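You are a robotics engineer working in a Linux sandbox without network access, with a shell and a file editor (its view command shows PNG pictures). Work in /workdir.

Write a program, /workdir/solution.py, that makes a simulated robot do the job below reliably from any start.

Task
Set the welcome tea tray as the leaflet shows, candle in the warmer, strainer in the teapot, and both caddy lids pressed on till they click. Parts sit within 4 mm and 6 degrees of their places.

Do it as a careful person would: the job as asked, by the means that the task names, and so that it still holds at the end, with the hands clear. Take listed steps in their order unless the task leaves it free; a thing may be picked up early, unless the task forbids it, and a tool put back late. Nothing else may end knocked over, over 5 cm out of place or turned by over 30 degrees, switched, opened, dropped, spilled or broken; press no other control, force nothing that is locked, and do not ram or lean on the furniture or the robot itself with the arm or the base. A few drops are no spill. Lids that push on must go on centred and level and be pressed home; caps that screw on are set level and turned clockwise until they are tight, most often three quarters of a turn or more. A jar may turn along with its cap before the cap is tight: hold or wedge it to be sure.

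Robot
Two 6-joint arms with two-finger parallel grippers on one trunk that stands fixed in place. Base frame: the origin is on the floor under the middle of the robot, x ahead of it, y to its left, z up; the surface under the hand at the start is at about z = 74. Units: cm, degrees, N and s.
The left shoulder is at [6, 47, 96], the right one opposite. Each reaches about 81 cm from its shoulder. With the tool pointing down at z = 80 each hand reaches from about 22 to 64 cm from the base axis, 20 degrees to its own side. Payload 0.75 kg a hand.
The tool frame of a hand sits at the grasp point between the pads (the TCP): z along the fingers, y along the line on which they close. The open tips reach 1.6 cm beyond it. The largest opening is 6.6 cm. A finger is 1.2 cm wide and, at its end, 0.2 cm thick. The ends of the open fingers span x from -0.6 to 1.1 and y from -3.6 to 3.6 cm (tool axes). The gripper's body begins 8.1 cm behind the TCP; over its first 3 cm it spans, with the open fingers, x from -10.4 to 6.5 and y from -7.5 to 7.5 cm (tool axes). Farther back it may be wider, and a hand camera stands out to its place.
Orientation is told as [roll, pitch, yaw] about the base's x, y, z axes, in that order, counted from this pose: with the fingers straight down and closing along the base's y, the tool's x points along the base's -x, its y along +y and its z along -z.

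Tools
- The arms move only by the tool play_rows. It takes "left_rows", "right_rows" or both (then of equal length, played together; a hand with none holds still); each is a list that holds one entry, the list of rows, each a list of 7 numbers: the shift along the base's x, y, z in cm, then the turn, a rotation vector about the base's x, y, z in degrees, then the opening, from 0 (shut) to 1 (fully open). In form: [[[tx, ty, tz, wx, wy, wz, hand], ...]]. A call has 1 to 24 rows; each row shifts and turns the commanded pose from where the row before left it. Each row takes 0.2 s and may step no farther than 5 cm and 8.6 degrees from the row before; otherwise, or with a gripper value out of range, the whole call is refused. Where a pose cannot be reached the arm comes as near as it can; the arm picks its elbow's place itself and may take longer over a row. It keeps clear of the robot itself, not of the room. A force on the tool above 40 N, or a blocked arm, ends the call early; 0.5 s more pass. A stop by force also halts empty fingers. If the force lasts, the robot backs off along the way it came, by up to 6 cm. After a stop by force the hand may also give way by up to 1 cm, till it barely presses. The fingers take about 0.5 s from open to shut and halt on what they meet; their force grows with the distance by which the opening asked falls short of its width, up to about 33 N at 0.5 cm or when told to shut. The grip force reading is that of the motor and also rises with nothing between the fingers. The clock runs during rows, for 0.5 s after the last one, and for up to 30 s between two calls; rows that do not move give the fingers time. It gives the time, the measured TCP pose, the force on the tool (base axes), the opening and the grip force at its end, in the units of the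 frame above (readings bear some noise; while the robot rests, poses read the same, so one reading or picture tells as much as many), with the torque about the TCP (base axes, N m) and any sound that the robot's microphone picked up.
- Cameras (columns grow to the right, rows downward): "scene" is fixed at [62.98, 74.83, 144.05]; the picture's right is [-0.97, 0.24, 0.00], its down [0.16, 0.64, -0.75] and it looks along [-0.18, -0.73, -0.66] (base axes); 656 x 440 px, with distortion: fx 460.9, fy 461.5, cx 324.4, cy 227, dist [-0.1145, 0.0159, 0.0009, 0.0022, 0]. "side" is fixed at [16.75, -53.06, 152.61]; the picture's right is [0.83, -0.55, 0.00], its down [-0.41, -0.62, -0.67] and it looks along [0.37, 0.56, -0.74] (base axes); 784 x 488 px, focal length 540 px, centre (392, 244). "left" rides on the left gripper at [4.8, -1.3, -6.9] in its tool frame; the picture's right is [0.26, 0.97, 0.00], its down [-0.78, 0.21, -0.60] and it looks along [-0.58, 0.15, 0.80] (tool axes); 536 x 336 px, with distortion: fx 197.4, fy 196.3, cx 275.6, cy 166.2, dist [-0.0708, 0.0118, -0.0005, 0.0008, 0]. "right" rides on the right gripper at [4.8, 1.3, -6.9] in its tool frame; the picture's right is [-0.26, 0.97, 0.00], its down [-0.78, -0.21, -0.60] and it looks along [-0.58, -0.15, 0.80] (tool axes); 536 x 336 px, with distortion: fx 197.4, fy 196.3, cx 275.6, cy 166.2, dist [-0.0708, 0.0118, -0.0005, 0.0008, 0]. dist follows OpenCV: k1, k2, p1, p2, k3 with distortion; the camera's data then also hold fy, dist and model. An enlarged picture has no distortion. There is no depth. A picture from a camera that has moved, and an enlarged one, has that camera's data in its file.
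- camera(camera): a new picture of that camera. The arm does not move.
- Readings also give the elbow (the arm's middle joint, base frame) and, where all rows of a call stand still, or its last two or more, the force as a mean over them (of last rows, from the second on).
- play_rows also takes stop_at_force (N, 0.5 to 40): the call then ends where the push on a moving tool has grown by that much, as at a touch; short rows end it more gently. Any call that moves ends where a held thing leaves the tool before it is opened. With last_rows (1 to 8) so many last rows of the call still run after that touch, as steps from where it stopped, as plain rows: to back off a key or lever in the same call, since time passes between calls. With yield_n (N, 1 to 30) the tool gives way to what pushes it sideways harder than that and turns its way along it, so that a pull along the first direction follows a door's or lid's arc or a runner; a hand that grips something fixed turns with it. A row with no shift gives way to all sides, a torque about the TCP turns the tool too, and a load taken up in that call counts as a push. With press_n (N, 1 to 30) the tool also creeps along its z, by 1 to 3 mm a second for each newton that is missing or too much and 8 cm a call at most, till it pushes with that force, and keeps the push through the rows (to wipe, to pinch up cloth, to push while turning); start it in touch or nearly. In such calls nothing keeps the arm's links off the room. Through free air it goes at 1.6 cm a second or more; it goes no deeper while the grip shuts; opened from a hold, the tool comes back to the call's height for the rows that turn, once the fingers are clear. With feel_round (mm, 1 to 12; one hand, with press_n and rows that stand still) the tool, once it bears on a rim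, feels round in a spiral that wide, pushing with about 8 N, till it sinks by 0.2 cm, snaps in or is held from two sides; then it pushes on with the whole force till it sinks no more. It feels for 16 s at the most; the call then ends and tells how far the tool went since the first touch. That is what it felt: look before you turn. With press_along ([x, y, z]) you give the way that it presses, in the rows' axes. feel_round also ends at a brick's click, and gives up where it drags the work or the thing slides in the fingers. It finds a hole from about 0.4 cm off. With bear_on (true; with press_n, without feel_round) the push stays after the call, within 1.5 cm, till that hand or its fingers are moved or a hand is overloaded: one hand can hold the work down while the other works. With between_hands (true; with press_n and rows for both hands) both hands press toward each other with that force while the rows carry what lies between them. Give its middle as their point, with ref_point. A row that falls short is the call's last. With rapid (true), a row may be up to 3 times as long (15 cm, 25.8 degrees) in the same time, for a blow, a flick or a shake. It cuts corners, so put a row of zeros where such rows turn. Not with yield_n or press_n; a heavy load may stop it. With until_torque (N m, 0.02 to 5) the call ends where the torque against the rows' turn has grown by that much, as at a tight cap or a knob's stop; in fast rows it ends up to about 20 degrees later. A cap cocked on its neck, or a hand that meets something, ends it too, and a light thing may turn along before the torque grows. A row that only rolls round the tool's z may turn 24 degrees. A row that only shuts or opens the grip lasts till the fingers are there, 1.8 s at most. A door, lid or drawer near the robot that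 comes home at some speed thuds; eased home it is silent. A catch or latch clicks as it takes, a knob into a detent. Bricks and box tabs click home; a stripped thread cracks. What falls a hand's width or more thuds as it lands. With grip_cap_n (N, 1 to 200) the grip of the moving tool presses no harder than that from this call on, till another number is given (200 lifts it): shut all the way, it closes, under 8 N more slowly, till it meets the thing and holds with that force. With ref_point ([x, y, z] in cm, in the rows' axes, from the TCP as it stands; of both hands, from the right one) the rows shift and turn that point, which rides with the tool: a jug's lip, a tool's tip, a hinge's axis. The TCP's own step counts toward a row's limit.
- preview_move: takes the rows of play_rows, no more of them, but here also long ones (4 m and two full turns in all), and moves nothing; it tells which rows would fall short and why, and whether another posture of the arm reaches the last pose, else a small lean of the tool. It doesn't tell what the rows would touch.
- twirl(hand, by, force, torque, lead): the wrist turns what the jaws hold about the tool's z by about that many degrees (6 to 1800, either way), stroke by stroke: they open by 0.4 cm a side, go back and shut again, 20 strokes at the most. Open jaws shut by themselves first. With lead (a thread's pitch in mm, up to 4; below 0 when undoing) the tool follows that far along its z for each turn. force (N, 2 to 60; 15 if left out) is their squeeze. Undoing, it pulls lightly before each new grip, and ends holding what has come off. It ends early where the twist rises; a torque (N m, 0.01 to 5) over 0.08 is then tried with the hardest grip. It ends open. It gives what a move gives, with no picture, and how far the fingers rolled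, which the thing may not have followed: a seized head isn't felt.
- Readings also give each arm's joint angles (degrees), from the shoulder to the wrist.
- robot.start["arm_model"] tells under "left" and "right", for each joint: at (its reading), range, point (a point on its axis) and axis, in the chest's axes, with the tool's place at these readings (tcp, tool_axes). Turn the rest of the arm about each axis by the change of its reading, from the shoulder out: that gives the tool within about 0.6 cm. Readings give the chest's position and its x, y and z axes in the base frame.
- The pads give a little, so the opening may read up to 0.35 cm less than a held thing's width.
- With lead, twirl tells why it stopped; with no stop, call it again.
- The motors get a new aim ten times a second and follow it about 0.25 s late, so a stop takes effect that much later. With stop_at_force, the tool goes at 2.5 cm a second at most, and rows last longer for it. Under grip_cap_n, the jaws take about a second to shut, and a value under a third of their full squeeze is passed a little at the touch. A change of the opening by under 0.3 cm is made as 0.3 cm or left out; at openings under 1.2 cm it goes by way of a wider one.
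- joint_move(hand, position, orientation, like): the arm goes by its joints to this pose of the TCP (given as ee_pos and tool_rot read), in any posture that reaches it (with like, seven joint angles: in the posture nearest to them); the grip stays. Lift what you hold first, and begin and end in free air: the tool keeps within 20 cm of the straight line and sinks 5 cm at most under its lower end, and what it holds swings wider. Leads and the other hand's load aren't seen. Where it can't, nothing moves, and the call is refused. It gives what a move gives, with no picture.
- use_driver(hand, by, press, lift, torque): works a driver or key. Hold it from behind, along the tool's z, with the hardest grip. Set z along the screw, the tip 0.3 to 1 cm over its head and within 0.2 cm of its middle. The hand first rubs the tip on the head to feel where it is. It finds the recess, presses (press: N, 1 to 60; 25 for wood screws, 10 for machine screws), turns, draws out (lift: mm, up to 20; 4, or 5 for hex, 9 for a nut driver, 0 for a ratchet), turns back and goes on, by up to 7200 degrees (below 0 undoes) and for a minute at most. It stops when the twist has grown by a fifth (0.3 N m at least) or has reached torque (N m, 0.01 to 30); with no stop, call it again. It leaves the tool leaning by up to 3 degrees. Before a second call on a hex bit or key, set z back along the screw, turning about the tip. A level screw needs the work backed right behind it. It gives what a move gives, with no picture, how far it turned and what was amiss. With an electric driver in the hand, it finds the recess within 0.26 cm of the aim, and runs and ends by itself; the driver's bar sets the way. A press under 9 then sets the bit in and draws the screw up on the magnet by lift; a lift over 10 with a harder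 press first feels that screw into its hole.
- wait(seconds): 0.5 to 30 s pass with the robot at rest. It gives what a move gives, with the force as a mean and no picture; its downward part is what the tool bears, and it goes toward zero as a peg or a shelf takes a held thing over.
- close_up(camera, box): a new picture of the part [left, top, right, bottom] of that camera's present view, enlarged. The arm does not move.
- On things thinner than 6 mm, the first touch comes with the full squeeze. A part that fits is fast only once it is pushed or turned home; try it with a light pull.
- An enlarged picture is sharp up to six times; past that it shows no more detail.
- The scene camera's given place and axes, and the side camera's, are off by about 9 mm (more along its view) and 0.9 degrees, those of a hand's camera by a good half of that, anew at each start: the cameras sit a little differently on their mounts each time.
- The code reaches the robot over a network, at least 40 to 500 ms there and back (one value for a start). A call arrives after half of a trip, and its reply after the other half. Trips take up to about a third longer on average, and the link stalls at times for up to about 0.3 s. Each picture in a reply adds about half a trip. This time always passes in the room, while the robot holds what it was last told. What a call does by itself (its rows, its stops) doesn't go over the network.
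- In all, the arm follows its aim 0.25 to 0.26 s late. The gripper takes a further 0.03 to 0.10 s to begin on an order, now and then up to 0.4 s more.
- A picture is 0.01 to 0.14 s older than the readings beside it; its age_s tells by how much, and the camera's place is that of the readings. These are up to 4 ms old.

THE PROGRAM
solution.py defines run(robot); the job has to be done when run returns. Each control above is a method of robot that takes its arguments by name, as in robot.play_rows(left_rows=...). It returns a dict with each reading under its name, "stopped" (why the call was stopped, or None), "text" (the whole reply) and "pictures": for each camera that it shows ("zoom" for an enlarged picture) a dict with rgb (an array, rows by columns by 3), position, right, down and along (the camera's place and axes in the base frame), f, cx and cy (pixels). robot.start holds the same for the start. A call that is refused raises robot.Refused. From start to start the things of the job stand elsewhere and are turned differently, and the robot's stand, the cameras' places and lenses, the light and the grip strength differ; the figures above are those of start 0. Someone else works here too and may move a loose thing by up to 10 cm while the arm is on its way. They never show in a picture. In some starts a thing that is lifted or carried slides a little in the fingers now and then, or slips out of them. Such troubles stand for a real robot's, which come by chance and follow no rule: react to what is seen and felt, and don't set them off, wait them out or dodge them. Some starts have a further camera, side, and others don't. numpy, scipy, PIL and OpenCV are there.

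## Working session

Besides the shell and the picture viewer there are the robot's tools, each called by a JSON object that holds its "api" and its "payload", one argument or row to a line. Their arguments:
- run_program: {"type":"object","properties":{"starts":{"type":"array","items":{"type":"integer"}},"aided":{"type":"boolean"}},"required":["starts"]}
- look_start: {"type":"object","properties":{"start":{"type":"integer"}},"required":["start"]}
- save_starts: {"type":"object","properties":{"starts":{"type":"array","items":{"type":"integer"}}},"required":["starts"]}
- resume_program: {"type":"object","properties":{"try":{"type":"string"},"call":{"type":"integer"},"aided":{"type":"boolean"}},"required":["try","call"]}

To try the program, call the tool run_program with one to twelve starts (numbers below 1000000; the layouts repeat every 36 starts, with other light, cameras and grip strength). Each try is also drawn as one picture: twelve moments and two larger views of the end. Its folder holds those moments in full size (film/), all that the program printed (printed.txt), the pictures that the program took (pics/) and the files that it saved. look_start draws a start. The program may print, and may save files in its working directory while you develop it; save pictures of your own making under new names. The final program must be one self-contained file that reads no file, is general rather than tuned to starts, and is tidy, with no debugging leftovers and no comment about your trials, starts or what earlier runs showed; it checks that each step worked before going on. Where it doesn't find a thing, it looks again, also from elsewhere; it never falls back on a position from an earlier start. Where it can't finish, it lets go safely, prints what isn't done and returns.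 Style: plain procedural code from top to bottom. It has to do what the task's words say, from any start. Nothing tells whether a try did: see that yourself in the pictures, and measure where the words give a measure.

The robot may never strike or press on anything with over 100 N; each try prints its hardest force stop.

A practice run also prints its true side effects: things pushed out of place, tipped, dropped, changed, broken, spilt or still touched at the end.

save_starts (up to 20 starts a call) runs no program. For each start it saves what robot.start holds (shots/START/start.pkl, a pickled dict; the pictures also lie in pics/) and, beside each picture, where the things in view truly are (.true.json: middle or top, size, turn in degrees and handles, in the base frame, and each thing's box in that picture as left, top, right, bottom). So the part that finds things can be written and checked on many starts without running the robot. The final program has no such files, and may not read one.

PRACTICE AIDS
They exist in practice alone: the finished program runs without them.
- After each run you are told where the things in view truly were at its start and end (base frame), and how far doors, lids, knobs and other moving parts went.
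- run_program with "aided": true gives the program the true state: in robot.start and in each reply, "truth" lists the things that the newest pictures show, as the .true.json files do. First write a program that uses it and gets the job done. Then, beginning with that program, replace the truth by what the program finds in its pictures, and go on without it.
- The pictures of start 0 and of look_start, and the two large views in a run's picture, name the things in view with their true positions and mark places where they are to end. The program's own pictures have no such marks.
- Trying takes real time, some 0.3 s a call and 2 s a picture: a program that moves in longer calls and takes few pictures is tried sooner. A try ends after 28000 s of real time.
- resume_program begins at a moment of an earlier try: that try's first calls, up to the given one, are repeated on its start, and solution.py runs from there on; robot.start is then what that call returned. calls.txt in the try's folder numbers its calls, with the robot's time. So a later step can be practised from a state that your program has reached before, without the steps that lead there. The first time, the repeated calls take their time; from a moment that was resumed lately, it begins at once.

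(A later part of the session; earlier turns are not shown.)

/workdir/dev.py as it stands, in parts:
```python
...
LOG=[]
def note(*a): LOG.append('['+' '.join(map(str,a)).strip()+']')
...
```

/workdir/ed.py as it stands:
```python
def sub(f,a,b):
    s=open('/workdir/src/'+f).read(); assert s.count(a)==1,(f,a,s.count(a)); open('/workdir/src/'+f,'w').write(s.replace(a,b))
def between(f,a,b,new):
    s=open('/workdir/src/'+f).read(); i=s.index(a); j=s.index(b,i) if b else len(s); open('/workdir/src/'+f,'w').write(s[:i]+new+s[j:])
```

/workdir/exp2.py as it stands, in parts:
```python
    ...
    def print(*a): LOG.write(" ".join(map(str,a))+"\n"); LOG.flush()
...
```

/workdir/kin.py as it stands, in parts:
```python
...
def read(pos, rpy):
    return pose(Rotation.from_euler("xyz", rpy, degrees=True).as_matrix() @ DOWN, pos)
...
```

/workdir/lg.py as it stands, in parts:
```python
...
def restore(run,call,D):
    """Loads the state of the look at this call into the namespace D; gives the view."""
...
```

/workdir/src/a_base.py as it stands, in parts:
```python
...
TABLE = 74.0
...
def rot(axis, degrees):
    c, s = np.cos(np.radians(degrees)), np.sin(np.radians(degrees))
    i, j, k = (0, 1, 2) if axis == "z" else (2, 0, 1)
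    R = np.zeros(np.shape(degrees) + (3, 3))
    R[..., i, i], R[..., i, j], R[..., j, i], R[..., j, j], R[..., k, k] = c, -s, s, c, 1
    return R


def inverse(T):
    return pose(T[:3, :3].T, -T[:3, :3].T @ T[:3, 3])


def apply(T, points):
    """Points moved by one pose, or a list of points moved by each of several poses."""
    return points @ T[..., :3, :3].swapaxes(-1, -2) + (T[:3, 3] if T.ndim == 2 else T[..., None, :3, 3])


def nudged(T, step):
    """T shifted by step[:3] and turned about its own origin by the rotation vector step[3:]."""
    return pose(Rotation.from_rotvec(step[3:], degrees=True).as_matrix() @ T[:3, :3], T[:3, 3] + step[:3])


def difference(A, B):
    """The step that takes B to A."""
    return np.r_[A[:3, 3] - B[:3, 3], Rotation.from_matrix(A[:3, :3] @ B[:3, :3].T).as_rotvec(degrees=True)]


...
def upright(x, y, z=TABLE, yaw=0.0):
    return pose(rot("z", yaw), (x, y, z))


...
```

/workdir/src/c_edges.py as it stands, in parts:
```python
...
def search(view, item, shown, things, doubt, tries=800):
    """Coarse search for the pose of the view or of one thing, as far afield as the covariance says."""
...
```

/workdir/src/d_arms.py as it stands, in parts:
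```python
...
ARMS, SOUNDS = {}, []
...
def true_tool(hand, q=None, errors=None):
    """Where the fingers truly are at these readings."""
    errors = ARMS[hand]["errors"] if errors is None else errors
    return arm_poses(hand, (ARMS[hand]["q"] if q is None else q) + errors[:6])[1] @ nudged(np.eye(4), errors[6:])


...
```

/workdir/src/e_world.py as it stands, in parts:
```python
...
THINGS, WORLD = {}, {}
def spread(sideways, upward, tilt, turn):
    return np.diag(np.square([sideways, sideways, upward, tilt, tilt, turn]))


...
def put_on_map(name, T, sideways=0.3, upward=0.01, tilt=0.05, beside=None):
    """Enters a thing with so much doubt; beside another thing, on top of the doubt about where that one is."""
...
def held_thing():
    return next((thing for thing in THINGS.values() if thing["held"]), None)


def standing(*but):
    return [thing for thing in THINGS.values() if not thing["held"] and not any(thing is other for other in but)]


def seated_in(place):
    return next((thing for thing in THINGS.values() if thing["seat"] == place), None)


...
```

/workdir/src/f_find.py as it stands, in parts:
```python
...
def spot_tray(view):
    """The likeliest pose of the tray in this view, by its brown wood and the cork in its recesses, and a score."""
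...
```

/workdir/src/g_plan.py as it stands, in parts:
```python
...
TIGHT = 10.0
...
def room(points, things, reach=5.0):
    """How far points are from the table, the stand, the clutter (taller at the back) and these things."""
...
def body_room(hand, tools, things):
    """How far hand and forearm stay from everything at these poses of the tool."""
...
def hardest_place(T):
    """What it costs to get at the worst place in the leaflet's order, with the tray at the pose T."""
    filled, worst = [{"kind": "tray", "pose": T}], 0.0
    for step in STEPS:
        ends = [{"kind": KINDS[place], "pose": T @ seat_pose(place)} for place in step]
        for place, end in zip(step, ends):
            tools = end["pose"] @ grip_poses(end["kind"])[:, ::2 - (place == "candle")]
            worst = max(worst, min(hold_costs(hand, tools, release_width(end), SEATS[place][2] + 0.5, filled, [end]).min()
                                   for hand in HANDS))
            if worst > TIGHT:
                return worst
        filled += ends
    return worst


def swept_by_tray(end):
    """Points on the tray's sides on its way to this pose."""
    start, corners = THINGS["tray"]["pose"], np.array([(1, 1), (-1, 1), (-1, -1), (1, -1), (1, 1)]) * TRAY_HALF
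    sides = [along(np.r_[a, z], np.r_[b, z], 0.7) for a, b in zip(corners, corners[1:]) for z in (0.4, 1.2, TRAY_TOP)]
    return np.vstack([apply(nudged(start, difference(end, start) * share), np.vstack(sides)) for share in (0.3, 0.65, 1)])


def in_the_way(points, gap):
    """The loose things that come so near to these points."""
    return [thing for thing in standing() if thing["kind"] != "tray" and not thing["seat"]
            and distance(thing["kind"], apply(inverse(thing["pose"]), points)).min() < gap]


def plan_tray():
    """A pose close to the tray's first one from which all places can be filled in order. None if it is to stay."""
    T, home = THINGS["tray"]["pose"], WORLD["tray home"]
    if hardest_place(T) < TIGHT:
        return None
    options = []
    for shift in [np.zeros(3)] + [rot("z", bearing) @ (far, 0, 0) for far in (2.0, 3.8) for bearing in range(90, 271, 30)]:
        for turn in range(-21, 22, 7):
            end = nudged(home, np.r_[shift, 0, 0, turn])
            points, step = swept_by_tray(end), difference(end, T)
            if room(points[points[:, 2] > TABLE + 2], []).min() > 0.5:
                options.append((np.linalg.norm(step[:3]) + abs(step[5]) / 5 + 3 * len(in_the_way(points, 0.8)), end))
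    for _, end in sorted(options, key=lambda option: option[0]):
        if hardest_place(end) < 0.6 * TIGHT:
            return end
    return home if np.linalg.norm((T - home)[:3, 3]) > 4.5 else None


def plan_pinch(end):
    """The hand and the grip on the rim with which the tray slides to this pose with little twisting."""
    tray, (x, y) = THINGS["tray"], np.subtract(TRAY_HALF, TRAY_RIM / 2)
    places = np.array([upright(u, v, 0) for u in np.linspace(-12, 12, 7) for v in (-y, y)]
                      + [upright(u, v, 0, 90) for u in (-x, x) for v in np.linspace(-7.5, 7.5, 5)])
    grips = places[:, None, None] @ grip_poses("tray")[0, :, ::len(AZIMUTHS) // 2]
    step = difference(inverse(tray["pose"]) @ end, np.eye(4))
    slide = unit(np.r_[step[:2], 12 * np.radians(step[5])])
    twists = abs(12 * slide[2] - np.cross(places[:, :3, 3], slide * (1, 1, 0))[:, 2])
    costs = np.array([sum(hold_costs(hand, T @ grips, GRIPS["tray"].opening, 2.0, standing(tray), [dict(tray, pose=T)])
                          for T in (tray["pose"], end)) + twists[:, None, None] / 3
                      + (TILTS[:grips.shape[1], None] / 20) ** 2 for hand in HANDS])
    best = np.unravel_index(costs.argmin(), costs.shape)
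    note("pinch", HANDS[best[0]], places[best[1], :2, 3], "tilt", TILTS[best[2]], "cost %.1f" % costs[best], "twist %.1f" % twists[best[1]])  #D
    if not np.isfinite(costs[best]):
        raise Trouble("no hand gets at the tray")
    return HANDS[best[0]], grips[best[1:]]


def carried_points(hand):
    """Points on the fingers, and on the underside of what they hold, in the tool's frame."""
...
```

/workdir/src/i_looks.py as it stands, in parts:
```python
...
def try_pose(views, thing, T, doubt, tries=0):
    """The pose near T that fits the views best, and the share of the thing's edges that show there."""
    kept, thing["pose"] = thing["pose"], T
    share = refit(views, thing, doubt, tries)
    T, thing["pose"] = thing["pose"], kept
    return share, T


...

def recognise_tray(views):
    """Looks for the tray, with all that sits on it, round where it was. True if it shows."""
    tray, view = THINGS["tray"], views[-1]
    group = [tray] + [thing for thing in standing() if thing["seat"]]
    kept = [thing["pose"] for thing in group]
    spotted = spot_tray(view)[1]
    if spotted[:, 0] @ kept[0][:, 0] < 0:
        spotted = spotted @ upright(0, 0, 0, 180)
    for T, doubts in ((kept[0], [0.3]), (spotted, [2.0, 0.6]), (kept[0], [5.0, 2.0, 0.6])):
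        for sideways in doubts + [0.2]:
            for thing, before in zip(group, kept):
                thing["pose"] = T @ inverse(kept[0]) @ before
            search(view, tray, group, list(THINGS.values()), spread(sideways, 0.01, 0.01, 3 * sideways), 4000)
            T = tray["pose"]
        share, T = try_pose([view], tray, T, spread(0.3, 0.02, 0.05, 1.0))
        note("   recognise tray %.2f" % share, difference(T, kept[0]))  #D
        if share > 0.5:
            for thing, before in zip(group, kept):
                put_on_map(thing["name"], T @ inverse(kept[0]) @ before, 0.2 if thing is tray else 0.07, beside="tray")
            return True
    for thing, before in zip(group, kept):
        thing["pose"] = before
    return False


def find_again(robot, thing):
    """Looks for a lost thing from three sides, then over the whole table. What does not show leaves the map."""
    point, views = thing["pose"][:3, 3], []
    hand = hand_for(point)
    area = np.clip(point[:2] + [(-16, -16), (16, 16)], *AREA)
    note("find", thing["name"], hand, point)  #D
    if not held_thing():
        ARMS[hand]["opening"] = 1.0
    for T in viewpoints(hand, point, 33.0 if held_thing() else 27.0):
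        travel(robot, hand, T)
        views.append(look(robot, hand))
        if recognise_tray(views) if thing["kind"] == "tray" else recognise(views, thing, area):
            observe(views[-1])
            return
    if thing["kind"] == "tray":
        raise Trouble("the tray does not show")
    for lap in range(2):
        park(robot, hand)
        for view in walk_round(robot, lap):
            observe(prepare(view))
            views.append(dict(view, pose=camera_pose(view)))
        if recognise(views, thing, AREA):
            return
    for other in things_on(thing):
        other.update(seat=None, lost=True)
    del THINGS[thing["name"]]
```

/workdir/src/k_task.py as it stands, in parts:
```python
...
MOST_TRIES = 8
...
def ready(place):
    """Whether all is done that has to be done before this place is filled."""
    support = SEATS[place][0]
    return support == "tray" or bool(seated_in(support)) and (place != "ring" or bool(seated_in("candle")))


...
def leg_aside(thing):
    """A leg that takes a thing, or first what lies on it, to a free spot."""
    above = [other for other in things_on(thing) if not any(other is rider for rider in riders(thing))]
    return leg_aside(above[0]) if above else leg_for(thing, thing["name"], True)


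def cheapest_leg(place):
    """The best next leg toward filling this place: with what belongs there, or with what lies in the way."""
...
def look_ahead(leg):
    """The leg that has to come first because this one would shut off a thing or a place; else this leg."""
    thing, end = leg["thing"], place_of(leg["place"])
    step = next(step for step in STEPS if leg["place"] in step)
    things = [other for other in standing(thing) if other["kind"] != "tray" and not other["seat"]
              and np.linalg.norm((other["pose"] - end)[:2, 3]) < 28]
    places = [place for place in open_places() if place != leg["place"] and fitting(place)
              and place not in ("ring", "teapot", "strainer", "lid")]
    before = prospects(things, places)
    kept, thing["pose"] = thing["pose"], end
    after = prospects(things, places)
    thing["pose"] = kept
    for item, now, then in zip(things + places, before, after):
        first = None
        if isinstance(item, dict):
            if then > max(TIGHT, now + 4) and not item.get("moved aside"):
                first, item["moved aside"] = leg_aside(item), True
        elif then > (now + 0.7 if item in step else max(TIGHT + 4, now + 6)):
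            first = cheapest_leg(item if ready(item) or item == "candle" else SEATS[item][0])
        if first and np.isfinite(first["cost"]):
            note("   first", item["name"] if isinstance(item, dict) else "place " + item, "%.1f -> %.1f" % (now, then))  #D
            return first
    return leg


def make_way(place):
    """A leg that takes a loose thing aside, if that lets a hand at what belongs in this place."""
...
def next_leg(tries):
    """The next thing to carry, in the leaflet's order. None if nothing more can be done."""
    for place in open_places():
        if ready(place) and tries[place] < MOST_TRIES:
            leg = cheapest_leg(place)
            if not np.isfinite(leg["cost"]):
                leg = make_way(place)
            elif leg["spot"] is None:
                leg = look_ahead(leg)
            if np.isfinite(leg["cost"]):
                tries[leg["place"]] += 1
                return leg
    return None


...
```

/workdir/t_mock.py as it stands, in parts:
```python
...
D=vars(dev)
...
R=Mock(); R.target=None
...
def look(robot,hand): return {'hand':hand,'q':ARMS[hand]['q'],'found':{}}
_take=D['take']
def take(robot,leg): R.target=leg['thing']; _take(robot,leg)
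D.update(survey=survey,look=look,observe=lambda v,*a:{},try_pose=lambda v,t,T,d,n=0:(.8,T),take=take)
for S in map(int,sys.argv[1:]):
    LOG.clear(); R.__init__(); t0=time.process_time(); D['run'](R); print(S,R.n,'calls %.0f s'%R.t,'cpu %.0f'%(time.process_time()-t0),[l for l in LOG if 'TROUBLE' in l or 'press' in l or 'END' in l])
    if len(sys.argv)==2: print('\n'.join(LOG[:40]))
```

```bash
cd /workdir; python3 - <<'E'
from ed import *
sub('g_plan.py','''            if worst > TIGHT:
                return worst''','''            if worst > 1.5 * TIGHT:
                return np.inf''')
between('g_plan.py','''    if hardest_place(T) < TIGHT:''','def plan_pinch','''    best = (hardest_place(T), home if np.linalg.norm((T - home)[:3, 3]) > 4.8 else None)
    if best[0] < TIGHT:
        return None
    options = []
    for shift in [np.zeros(3)] + [rot("z", bearing) @ (far, 0, 0) for far in (2.2, 4.0) for bearing in range(90, 271, 30)]:
        for turn in range(-24, 25, 8):
            end = nudged(home, np.r_[shift, 0, 0, turn])
            points, step = swept_by_tray(end), difference(end, T)
            if room(points[points[:, 2] > TABLE + 2], []).min() > 0.5:
                options.append((np.linalg.norm(step[:3]) + abs(step[5]) / 3 + 3 * len(in_the_way(points, 0.8)), end))
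    for _, end in sorted(options, key=lambda option: option[0]):
        cost = hardest_place(end)
        if cost < 0.6 * TIGHT:
            return end
        best = (cost + 3, end) if cost + 3 < best[0] else best
    return best[1]


''')
E
export OMP_NUM_THREADS=1 OPENBLAS_NUM_THREADS=1; (python3 t_job.py 12 27 28 35 > o1.txt 2>&1 &) ; cat > t_tray.py <<'E'
import dev; from lg import *
from dev import *
import re
rng=np.random.default_rng(1)
cases=[]
for run in sorted(glob.glob('runs/014_*')):
    L=open(run+'/log.txt').read()
    cases+=[(run[5:],int(c)) for c in re.findall(r'(\d+)\|inspect',L)[:2]]
cases+=[('014_start97',36),('014_start75',168),('014_start85',224)]
ok=n=0
for run,call in cases:
  res=[]
  for k in range(3):
    v=restore(run,call,vars(dev)); T0=THINGS['tray']['pose'].copy()
    a=rng.uniform(0,360); d=(1.5,5,10)[k]
    M=nudged(T0,np.r_[rot('z',a)[:,0]*d,0,0,rng.uniform(-2.5,2.5)*d])@inverse(T0)
    for t in THINGS.values():
        if t['seat'] or t['kind']=='tray': t['pose']=M@t['pose']
    THINGS['tray']['lost']=True; LOG.clear(); t0=time.process_time()
    r=recognise_tray([v]); e=difference(THINGS['tray']['pose'],T0)
    good=r and np.linalg.norm(e[:3])<.35 and abs(e[5])<1.2; ok+=good; n+=1
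    res.append(('ok ' if good else 'WRONG' if r else '-- ')+' '.join(l.split()[2] for l in LOG)+' %.1fs'%(time.process_time()-t0))
  print(run,call,v['found'].get('tray'),res,flush=True)
print(ok,n)
E
python3 t_tray.py; cat o1.txt
```

```text
014_start102 464 (0.7358113527297974, 93) ['ok 0.70 1.3s', 'ok 0.30 0.28 0.69 5.1s', 'ok 0.28 0.36 0.66 5.4s']
014_start102 466 (0.8366259932518005, 102) ['ok 0.77 1.2s', 'ok 0.22 0.72 2.9s', 'ok 0.27 0.72 2.9s']
014_start72 564 (0.8167064785957336, 136) ['ok 0.78 1.5s', 'ok 0.36 0.26 0.78 5.8s', 'ok 0.16 0.26 0.78 6.2s']
014_start72 566 (0.7750011086463928, 103) ['ok 0.75 1.4s', 'ok 0.31 0.22 0.75 6.0s', 'ok 0.21 0.22 0.73 6.0s']
014_start75 399 (0.7594132423400879, 103) ['ok 0.69 1.5s', 'ok 0.26 0.46 0.68 5.8s', 'ok 0.35 0.31 0.68 5.7s']
014_start75 402 (0.8869675397872925, 116) ['ok 0.80 1.3s', 'ok 0.25 0.79 3.3s', 'ok 0.22 0.79 3.4s']
014_start78 453 (0.9273115992546082, 123) ['ok 0.84 1.2s', 'ok 0.24 0.49 0.84 5.0s', 'ok 0.13 0.36 0.83 5.1s']
014_start78 455 (0.8753523826599121, 97) ['ok 0.81 1.3s', 'ok 0.24 0.22 0.80 5.1s', 'ok 0.18 0.29 0.80 5.0s']
014_start80 392 (0.6839612722396851, 98) ['ok 0.63 1.3s', 'ok 0.31 0.30 0.64 5.6s', 'ok 0.28 0.32 0.60 5.4s']
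014_start80 395 (0.7702972292900085, 103) ['ok 0.66 1.3s', 'ok 0.23 0.29 0.69 5.3s', 'ok 0.22 0.29 0.69 5.9s']
014_start81 371 (0.7786542773246765, 130) ['ok 0.74 1.5s', 'ok 0.24 0.32 0.74 5.7s', 'ok 0.30 0.32 0.75 5.2s']
014_start81 373 (0.878677487373352, 81) ['ok 0.79 1.2s', 'ok 0.28 0.77 2.8s', 'ok 0.24 0.77 2.9s']
014_start83 441 (0.815708577632904, 126) ['ok 0.75 1.4s', 'ok 0.28 0.33 0.74 5.5s', 'ok 0.23 0.39 0.75 5.6s']
014_start83 443 (0.8168531656265259, 90) ['ok 0.71 1.3s', 'ok 0.30 0.27 0.73 4.8s', 'ok 0.24 0.27 0.73 5.0s']
014_start85 348 (0.7562559843063354, 141) ['ok 0.66 1.4s', 'ok 0.29 0.26 0.70 5.4s', 'ok 0.18 0.26 0.69 5.4s']
014_start85 351 (0.810141384601593, 124) ['ok 0.78 1.2s', 'ok 0.29 0.29 0.77 4.4s', 'ok 0.30 0.29 0.76 5.2s']
014_start86 400 (0.798080325126648, 131) ['ok 0.76 1.2s', 'ok 0.17 0.24 0.75 5.5s', 'ok 0.15 0.24 0.74 5.7s']
014_start86 402 (0.8660702705383301, 91) ['ok 0.77 1.2s', 'ok 0.22 0.36 0.75 5.3s', 'ok 0.11 0.19 0.76 5.3s']
014_start92 384 (0.7670019268989563, 90) ['ok 0.72 1.4s', 'ok 0.22 0.30 0.71 5.1s', 'WRONG0.37 0.54 3.1s']
014_start92 387 (0.8234786987304688, 75) ['ok 0.73 1.3s', 'ok 0.22 0.33 0.74 4.7s', 'ok 0.23 0.33 0.74 5.4s']
014_start97 284 (0.7453266382217407, 103) ['ok 0.69 1.4s', 'ok 0.21 0.21 0.70 5.1s', 'ok 0.15 0.21 0.69 4.7s']
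014_start97 286 (0.7383765578269958, 111) ['ok 0.69 1.4s', 'ok 0.26 0.66 3.1s', 'ok 0.24 0.66 2.7s']
014_start97 36 (0.8883697390556335, 150) ['ok 0.82 0.5s', 'ok 0.33 0.83 1.4s', 'ok 0.29 0.83 2.1s']
014_start75 168 (0.9241446852684021, 186) ['ok 0.88 1.0s', 'ok 0.33 0.86 1.9s', 'ok 0.46 0.86 1.7s']
014_start85 224 (0.865645170211792, 139) ['ok 0.83 1.3s', 'ok 0.37 0.81 2.7s', 'ok 0.22 0.81 2.8s']
74 75
12 12s worst 11 [tray to [ 0.  -2.2  0.   0.   0.   0. ] []] [pinch right [14.32  0.  ] tilt 0.0 cost 1.2 twist 0.3] candle~:L0/11 teapot~:L42/11  
27 8s worst 7 [tray to [-1.91 -1.1   0.    0.    0.    0.  ] []] [pinch right [ 4.   -9.82] tilt 3.0 cost 1.7 twist 0.7]  
28 18s worst 8 [tray to [-3.46  2.    0.    0.    0.   24.  ] [('candle', np.float64(6.229895676530963)), ('strainer', np.float64(7.57650990240279))]] candle~:L6/6 [tray to [-3.46  2.    0.    0.    0.   24.  ] [('strainer', np.float64(7.538079746215777))]] strainer~:L15/8 [tray to [-3.46  2.    0.    0.    0.   24.  ] []] [pinch left [-14.32  -7.5 ] tilt 12.0 cost 3.8 twist 3.9] [first place candle 1.6 -> 14.0] teapot~:L21/8  
35 13s worst 9 [tray to [-1.91 -1.1   0.    0.    0.   -8.  ] []] [pinch right [-14.32   7.5 ] tilt 0.0 cost 1.4 twist 0.2] candle~:L3/7 cup2~:R21/6  
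```

```bash
cd /workdir; python3 - <<'E'
from ed import *
between('i_looks.py','def recognise_tray','def find_again','''def recognise_tray(view):
    """Looks for the tray, with all that sits on it, round where it was. True if it shows."""
    tray, kept = THINGS["tray"], THINGS["tray"]["pose"]
    group = [tray] + [thing for thing in standing() if thing["seat"] and not thing["lost"]]
    on_tray, best = [inverse(kept) @ thing["pose"] for thing in group], (0.5, kept)
    spotted = spot_tray(view)[1]
    if spotted[:, 0] @ kept[:, 0] < 0:
        spotted = spotted @ upright(0, 0, 0, 180)
    for T, doubts in ((kept, [0.5]), (spotted, [2.0, 0.6]), (kept, [5.0, 2.0, 0.6])):
        for sideways in doubts + [0.2]:
            for thing, local in zip(group, on_tray):
                thing["pose"] = T @ local
            search(view, tray, group, list(THINGS.values()), spread(sideways, 0.01, 0.01, 3 * sideways), 4000)
            T = tray["pose"]
        best = max(best, try_pose([view], tray, T, spread(0.3, 0.02, 0.05, 1.0)), key=lambda fit: fit[0])
        note("   recognise tray %.2f" % best[0], difference(best[1], kept))  #D
        if best[0] > 0.64:
            break
    for thing, local in zip(group, on_tray):
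        thing["pose"] = best[1] @ local
        if best[1] is not kept:
            put_on_map(thing["name"], thing["pose"], 0.2 if thing is tray else 0.07, beside="tray")
    return best[1] is not kept


''')
sub('i_looks.py','recognise_tray(views) if','recognise_tray(views[-1]) if')
sub('k_task.py','max(TIGHT + 4, now + 6)','max(1.6 * TIGHT, now + 6)')
sub('k_task.py','''        if ready(place) and tries[place] < MOST_TRIES:
            leg = cheapest_leg(place)
            if not np.isfinite(leg["cost"]):
                leg = make_way(place)
            elif leg["spot"] is None:
''','''        if place == "warmer" and tries["candle"] and not seated_in("candle"):
            place = "candle"
        elif not ready(place):
            continue
        if tries[place] < MOST_TRIES:
            leg = cheapest_leg(place)
            if not np.isfinite(leg["cost"]):
                leg = make_way(place)
            if place == "candle" and seated_in("warmer") and (tries[place] >= 4 or not np.isfinite(leg["cost"])):
                # The candle does not go in with the warmer on the tray: the warmer comes off for it.
                tries[place] += 1
                leg = leg_aside(THINGS["warmer"])
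            elif np.isfinite(leg["cost"]) and leg["spot"] is None:
''')
E
sed -i 's/recognise_tray(\[v\])/recognise_tray(v)/' t_tray.py
export OMP_NUM_THREADS=1 OPENBLAS_NUM_THREADS=1; python3 - <<'E'
s=open('/workdir/t_mock.py').read()
s=s.replace("""_take=D['take']
def take(robot,leg): R.target=leg['thing']; _take(robot,leg)
""","""_grasp=D['grasp']
def grasp(robot,thing,*a): R.target=thing; return _grasp(robot,thing,*a)
def recognise_tray(view): THINGS['tray']['lost']=False; return True
_way=D['way_over']; W=[]
def way_over(hand,goal):
    w=_way(hand,goal); q=np.array([ARMS[hand]['q']]+list(w)); T=true_tool(hand,q); t=held_thing()
    fine=true_tool(hand,np.vstack([np.linspace(a,b,4) for a,b in zip(q,q[1:])]))
    g=np.minimum(room(apply(fine,carried_points(hand)),standing()).min(1),body_room(hand,fine,standing()))
    W.append((t['name'] if t else None,(T@t['grip'])[:,:3,3] if t else T[:,:3,3],g[4:-4].min() if len(g)>8 else 9,abs(np.diff(q,axis=0)).max(),q[:,2].min(),np.linalg.norm(difference(T[-1],goal)[:3])))
    return w
""").replace("take=take)","grasp=grasp,recognise_tray=recognise_tray,way_over=way_over)")
s=s.replace("    if len(sys.argv)==2: print('\\n'.join(LOG[:40]))","""    if len(sys.argv)==2:
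        for n,P,g,dq,el,e in W:
            if n or g<1.5 or dq>12 or e>.2: print(n,'gap %.1f dq %.0f elbow %.0f miss %.1f'%(g,dq,el,e),' '.join('%.0f'%(z-74) for z in P[:,2]))
    print('   min gap held %.1f empty %.1f'%(min(w[2] for w in W if w[0]),min(w[2] for w in W if not w[0])),'dq %.0f'%max(w[3] for w in W),'mean height %.1f'%np.mean([w[1][:,2].mean()-74 for w in W if w[0]])); W.clear()""")
open('/workdir/t_mock.py','w').write(s)
E
python3 t_mock.py 11
```

```text
The tray is set.
11 211 calls 364 s cpu 10 ['[press cap 2 right tilt 45.0 cost 4.4]', '[press cap 1 right tilt 30.0 cost 2.7]', '[END []]']
warmer gap 1.4 dq 3 elbow 43 miss 0.0 2 3 4 5 5 5 5 5 5 5 5 5 5 5 5 5 5 5 5 5 5 5 5 5 5 5 5 5 5 5 4 4 4 4 4 4
candle gap 2.0 dq 1 elbow 99 miss 0.0 2 2 2 3 3 3 3 3 3 3 3 3 2 2 2
candle gap 1.7 dq 6 elbow 32 miss 0.0 2 2 2 3 3 3 3 3 3 3 5 5 5 5 5 5 5 5 5 5 7 8 8 8 8 8 8 8 8 8 7 7 5 4
ring gap 1.1 dq 3 elbow 42 miss 0.0 2 3 4 4 5 7 7 8 8 8 8 8 8 8 8 8 8 8 8 8 8 8 8 7 7 7 7 7
teapot gap 2.3 dq 7 elbow 33 miss 0.0 2 3 4 6 7 7 8 8 8 9 9 9 9 10 10 10 10 10 10 10 10 10 10 10 10 10 10 9 9 8
strainer gap 1.4 dq 5 elbow 36 miss 0.0 2 3 4 5 5 6 7 8 9 11 12 13 14 14 15 15 16 16 16 16 16 16 15 15 15 15
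lid gap 2.3 dq 2 elbow 43 miss 0.0 2 3 4 5 5 5 5 7 8 9 10 12 13 14 15 16 16 16 16 16 16 16 16
green gap 2.0 dq 5 elbow 43 miss 0.0 2 2 2 3 4 4 5 5 5 5 5 5 5 5 5 5 5 5 5 5 5 5 5 5 5 5 5 5 5 4 4 4 4 4 4
red gap 2.2 dq 5 elbow 47 miss 0.0 2 2 3 3 3 3 3 3 3 3 3 3 3 4 4 5 5 5 5 5 5 5 5 5 5 5 5 5 4 4 4
cap 2 gap 2.0 dq 6 elbow 42 miss 0.0 2 2 3 3 3 4 4 4 4 4 4 6 6 6 6 6 6 8 9 10 10 10 10 10 10 10 10 9
cap 1 gap 1.5 dq 3 elbow 36 miss 0.0 2 2 2 3 4 5 5 6 7 8 9 9 10 10 10 10 10 9 9 9 9 9 9 8 9 9
cup 2 gap 2.1 dq 6 elbow 55 miss 0.0 2 2 3 3 3 3 3 3 3 3 3 3 3 3 3 3 5 5 5 5 5 5 5 5 5 5 5 5 5 4
cup 1 gap 1.9 dq 5 elbow 50 miss 0.0 2 2 3 3 3 5 5 5 5 5 5 5 5 5 5 4 4
milk 1 gap 1.9 dq 2 elbow 75 miss 0.0 2 2 3 3 3 3 3 3 3 3 3 5 5 5 5 5 5 5 5 5 4 4
milk 2 gap 0.9 dq 8 elbow 41 miss 0.0 2 2 3 3 3 3 3 3 3 3 3 3 3 3 5 5 5 6 7 7 7 7 9 10 9 7 6 5 4
   min gap held 0.9 empty 1.6 dq 8 mean height 5.7
```

```bash
cd /workdir && ls && wc -l src/*.py && cat build.py
```

```text
an4.py
an4b.py
an5.py
an5b.py
build.py
dev.py
devtail.py
ed.py
ends.py
exp1.py
exp2.py
exp3.py
exp4.py
exp5.py
exp6.py
fitprof.py
geo_fit.py
kin.py
lay.py
lg.py
mont.py
o1.txt
o2.txt
old
pics
runs
sh.sh
shots
solution.py
src
start0
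stats.py
stiff.npy
t_job.py
t_mock.py
t_plan.py
t_plan2.py
t_rec.py
t_survey.py
t_tray.py
    81 src/a_base.py
   180 src/b_shapes.py
   226 src/c_edges.py
   218 src/d_arms.py
   174 src/e_world.py
   187 src/f_find.py
   284 src/g_plan.py
    98 src/h_survey.py
   182 src/i_looks.py
   216 src/j_hands.py
   221 src/k_task.py
  2067 total
import glob,sys
parts=[open(f).read() for f in sorted(glob.glob('/workdir/src/[a-y]_*.py'))]
s=''.join(parts)
for extra in sys.argv[1:]: s+='\n\n'+open(extra).read()
open('/workdir/solution.py','w').write(s); compile(s,'solution.py','exec'); print(len(s.split('\n')),'lines')
```

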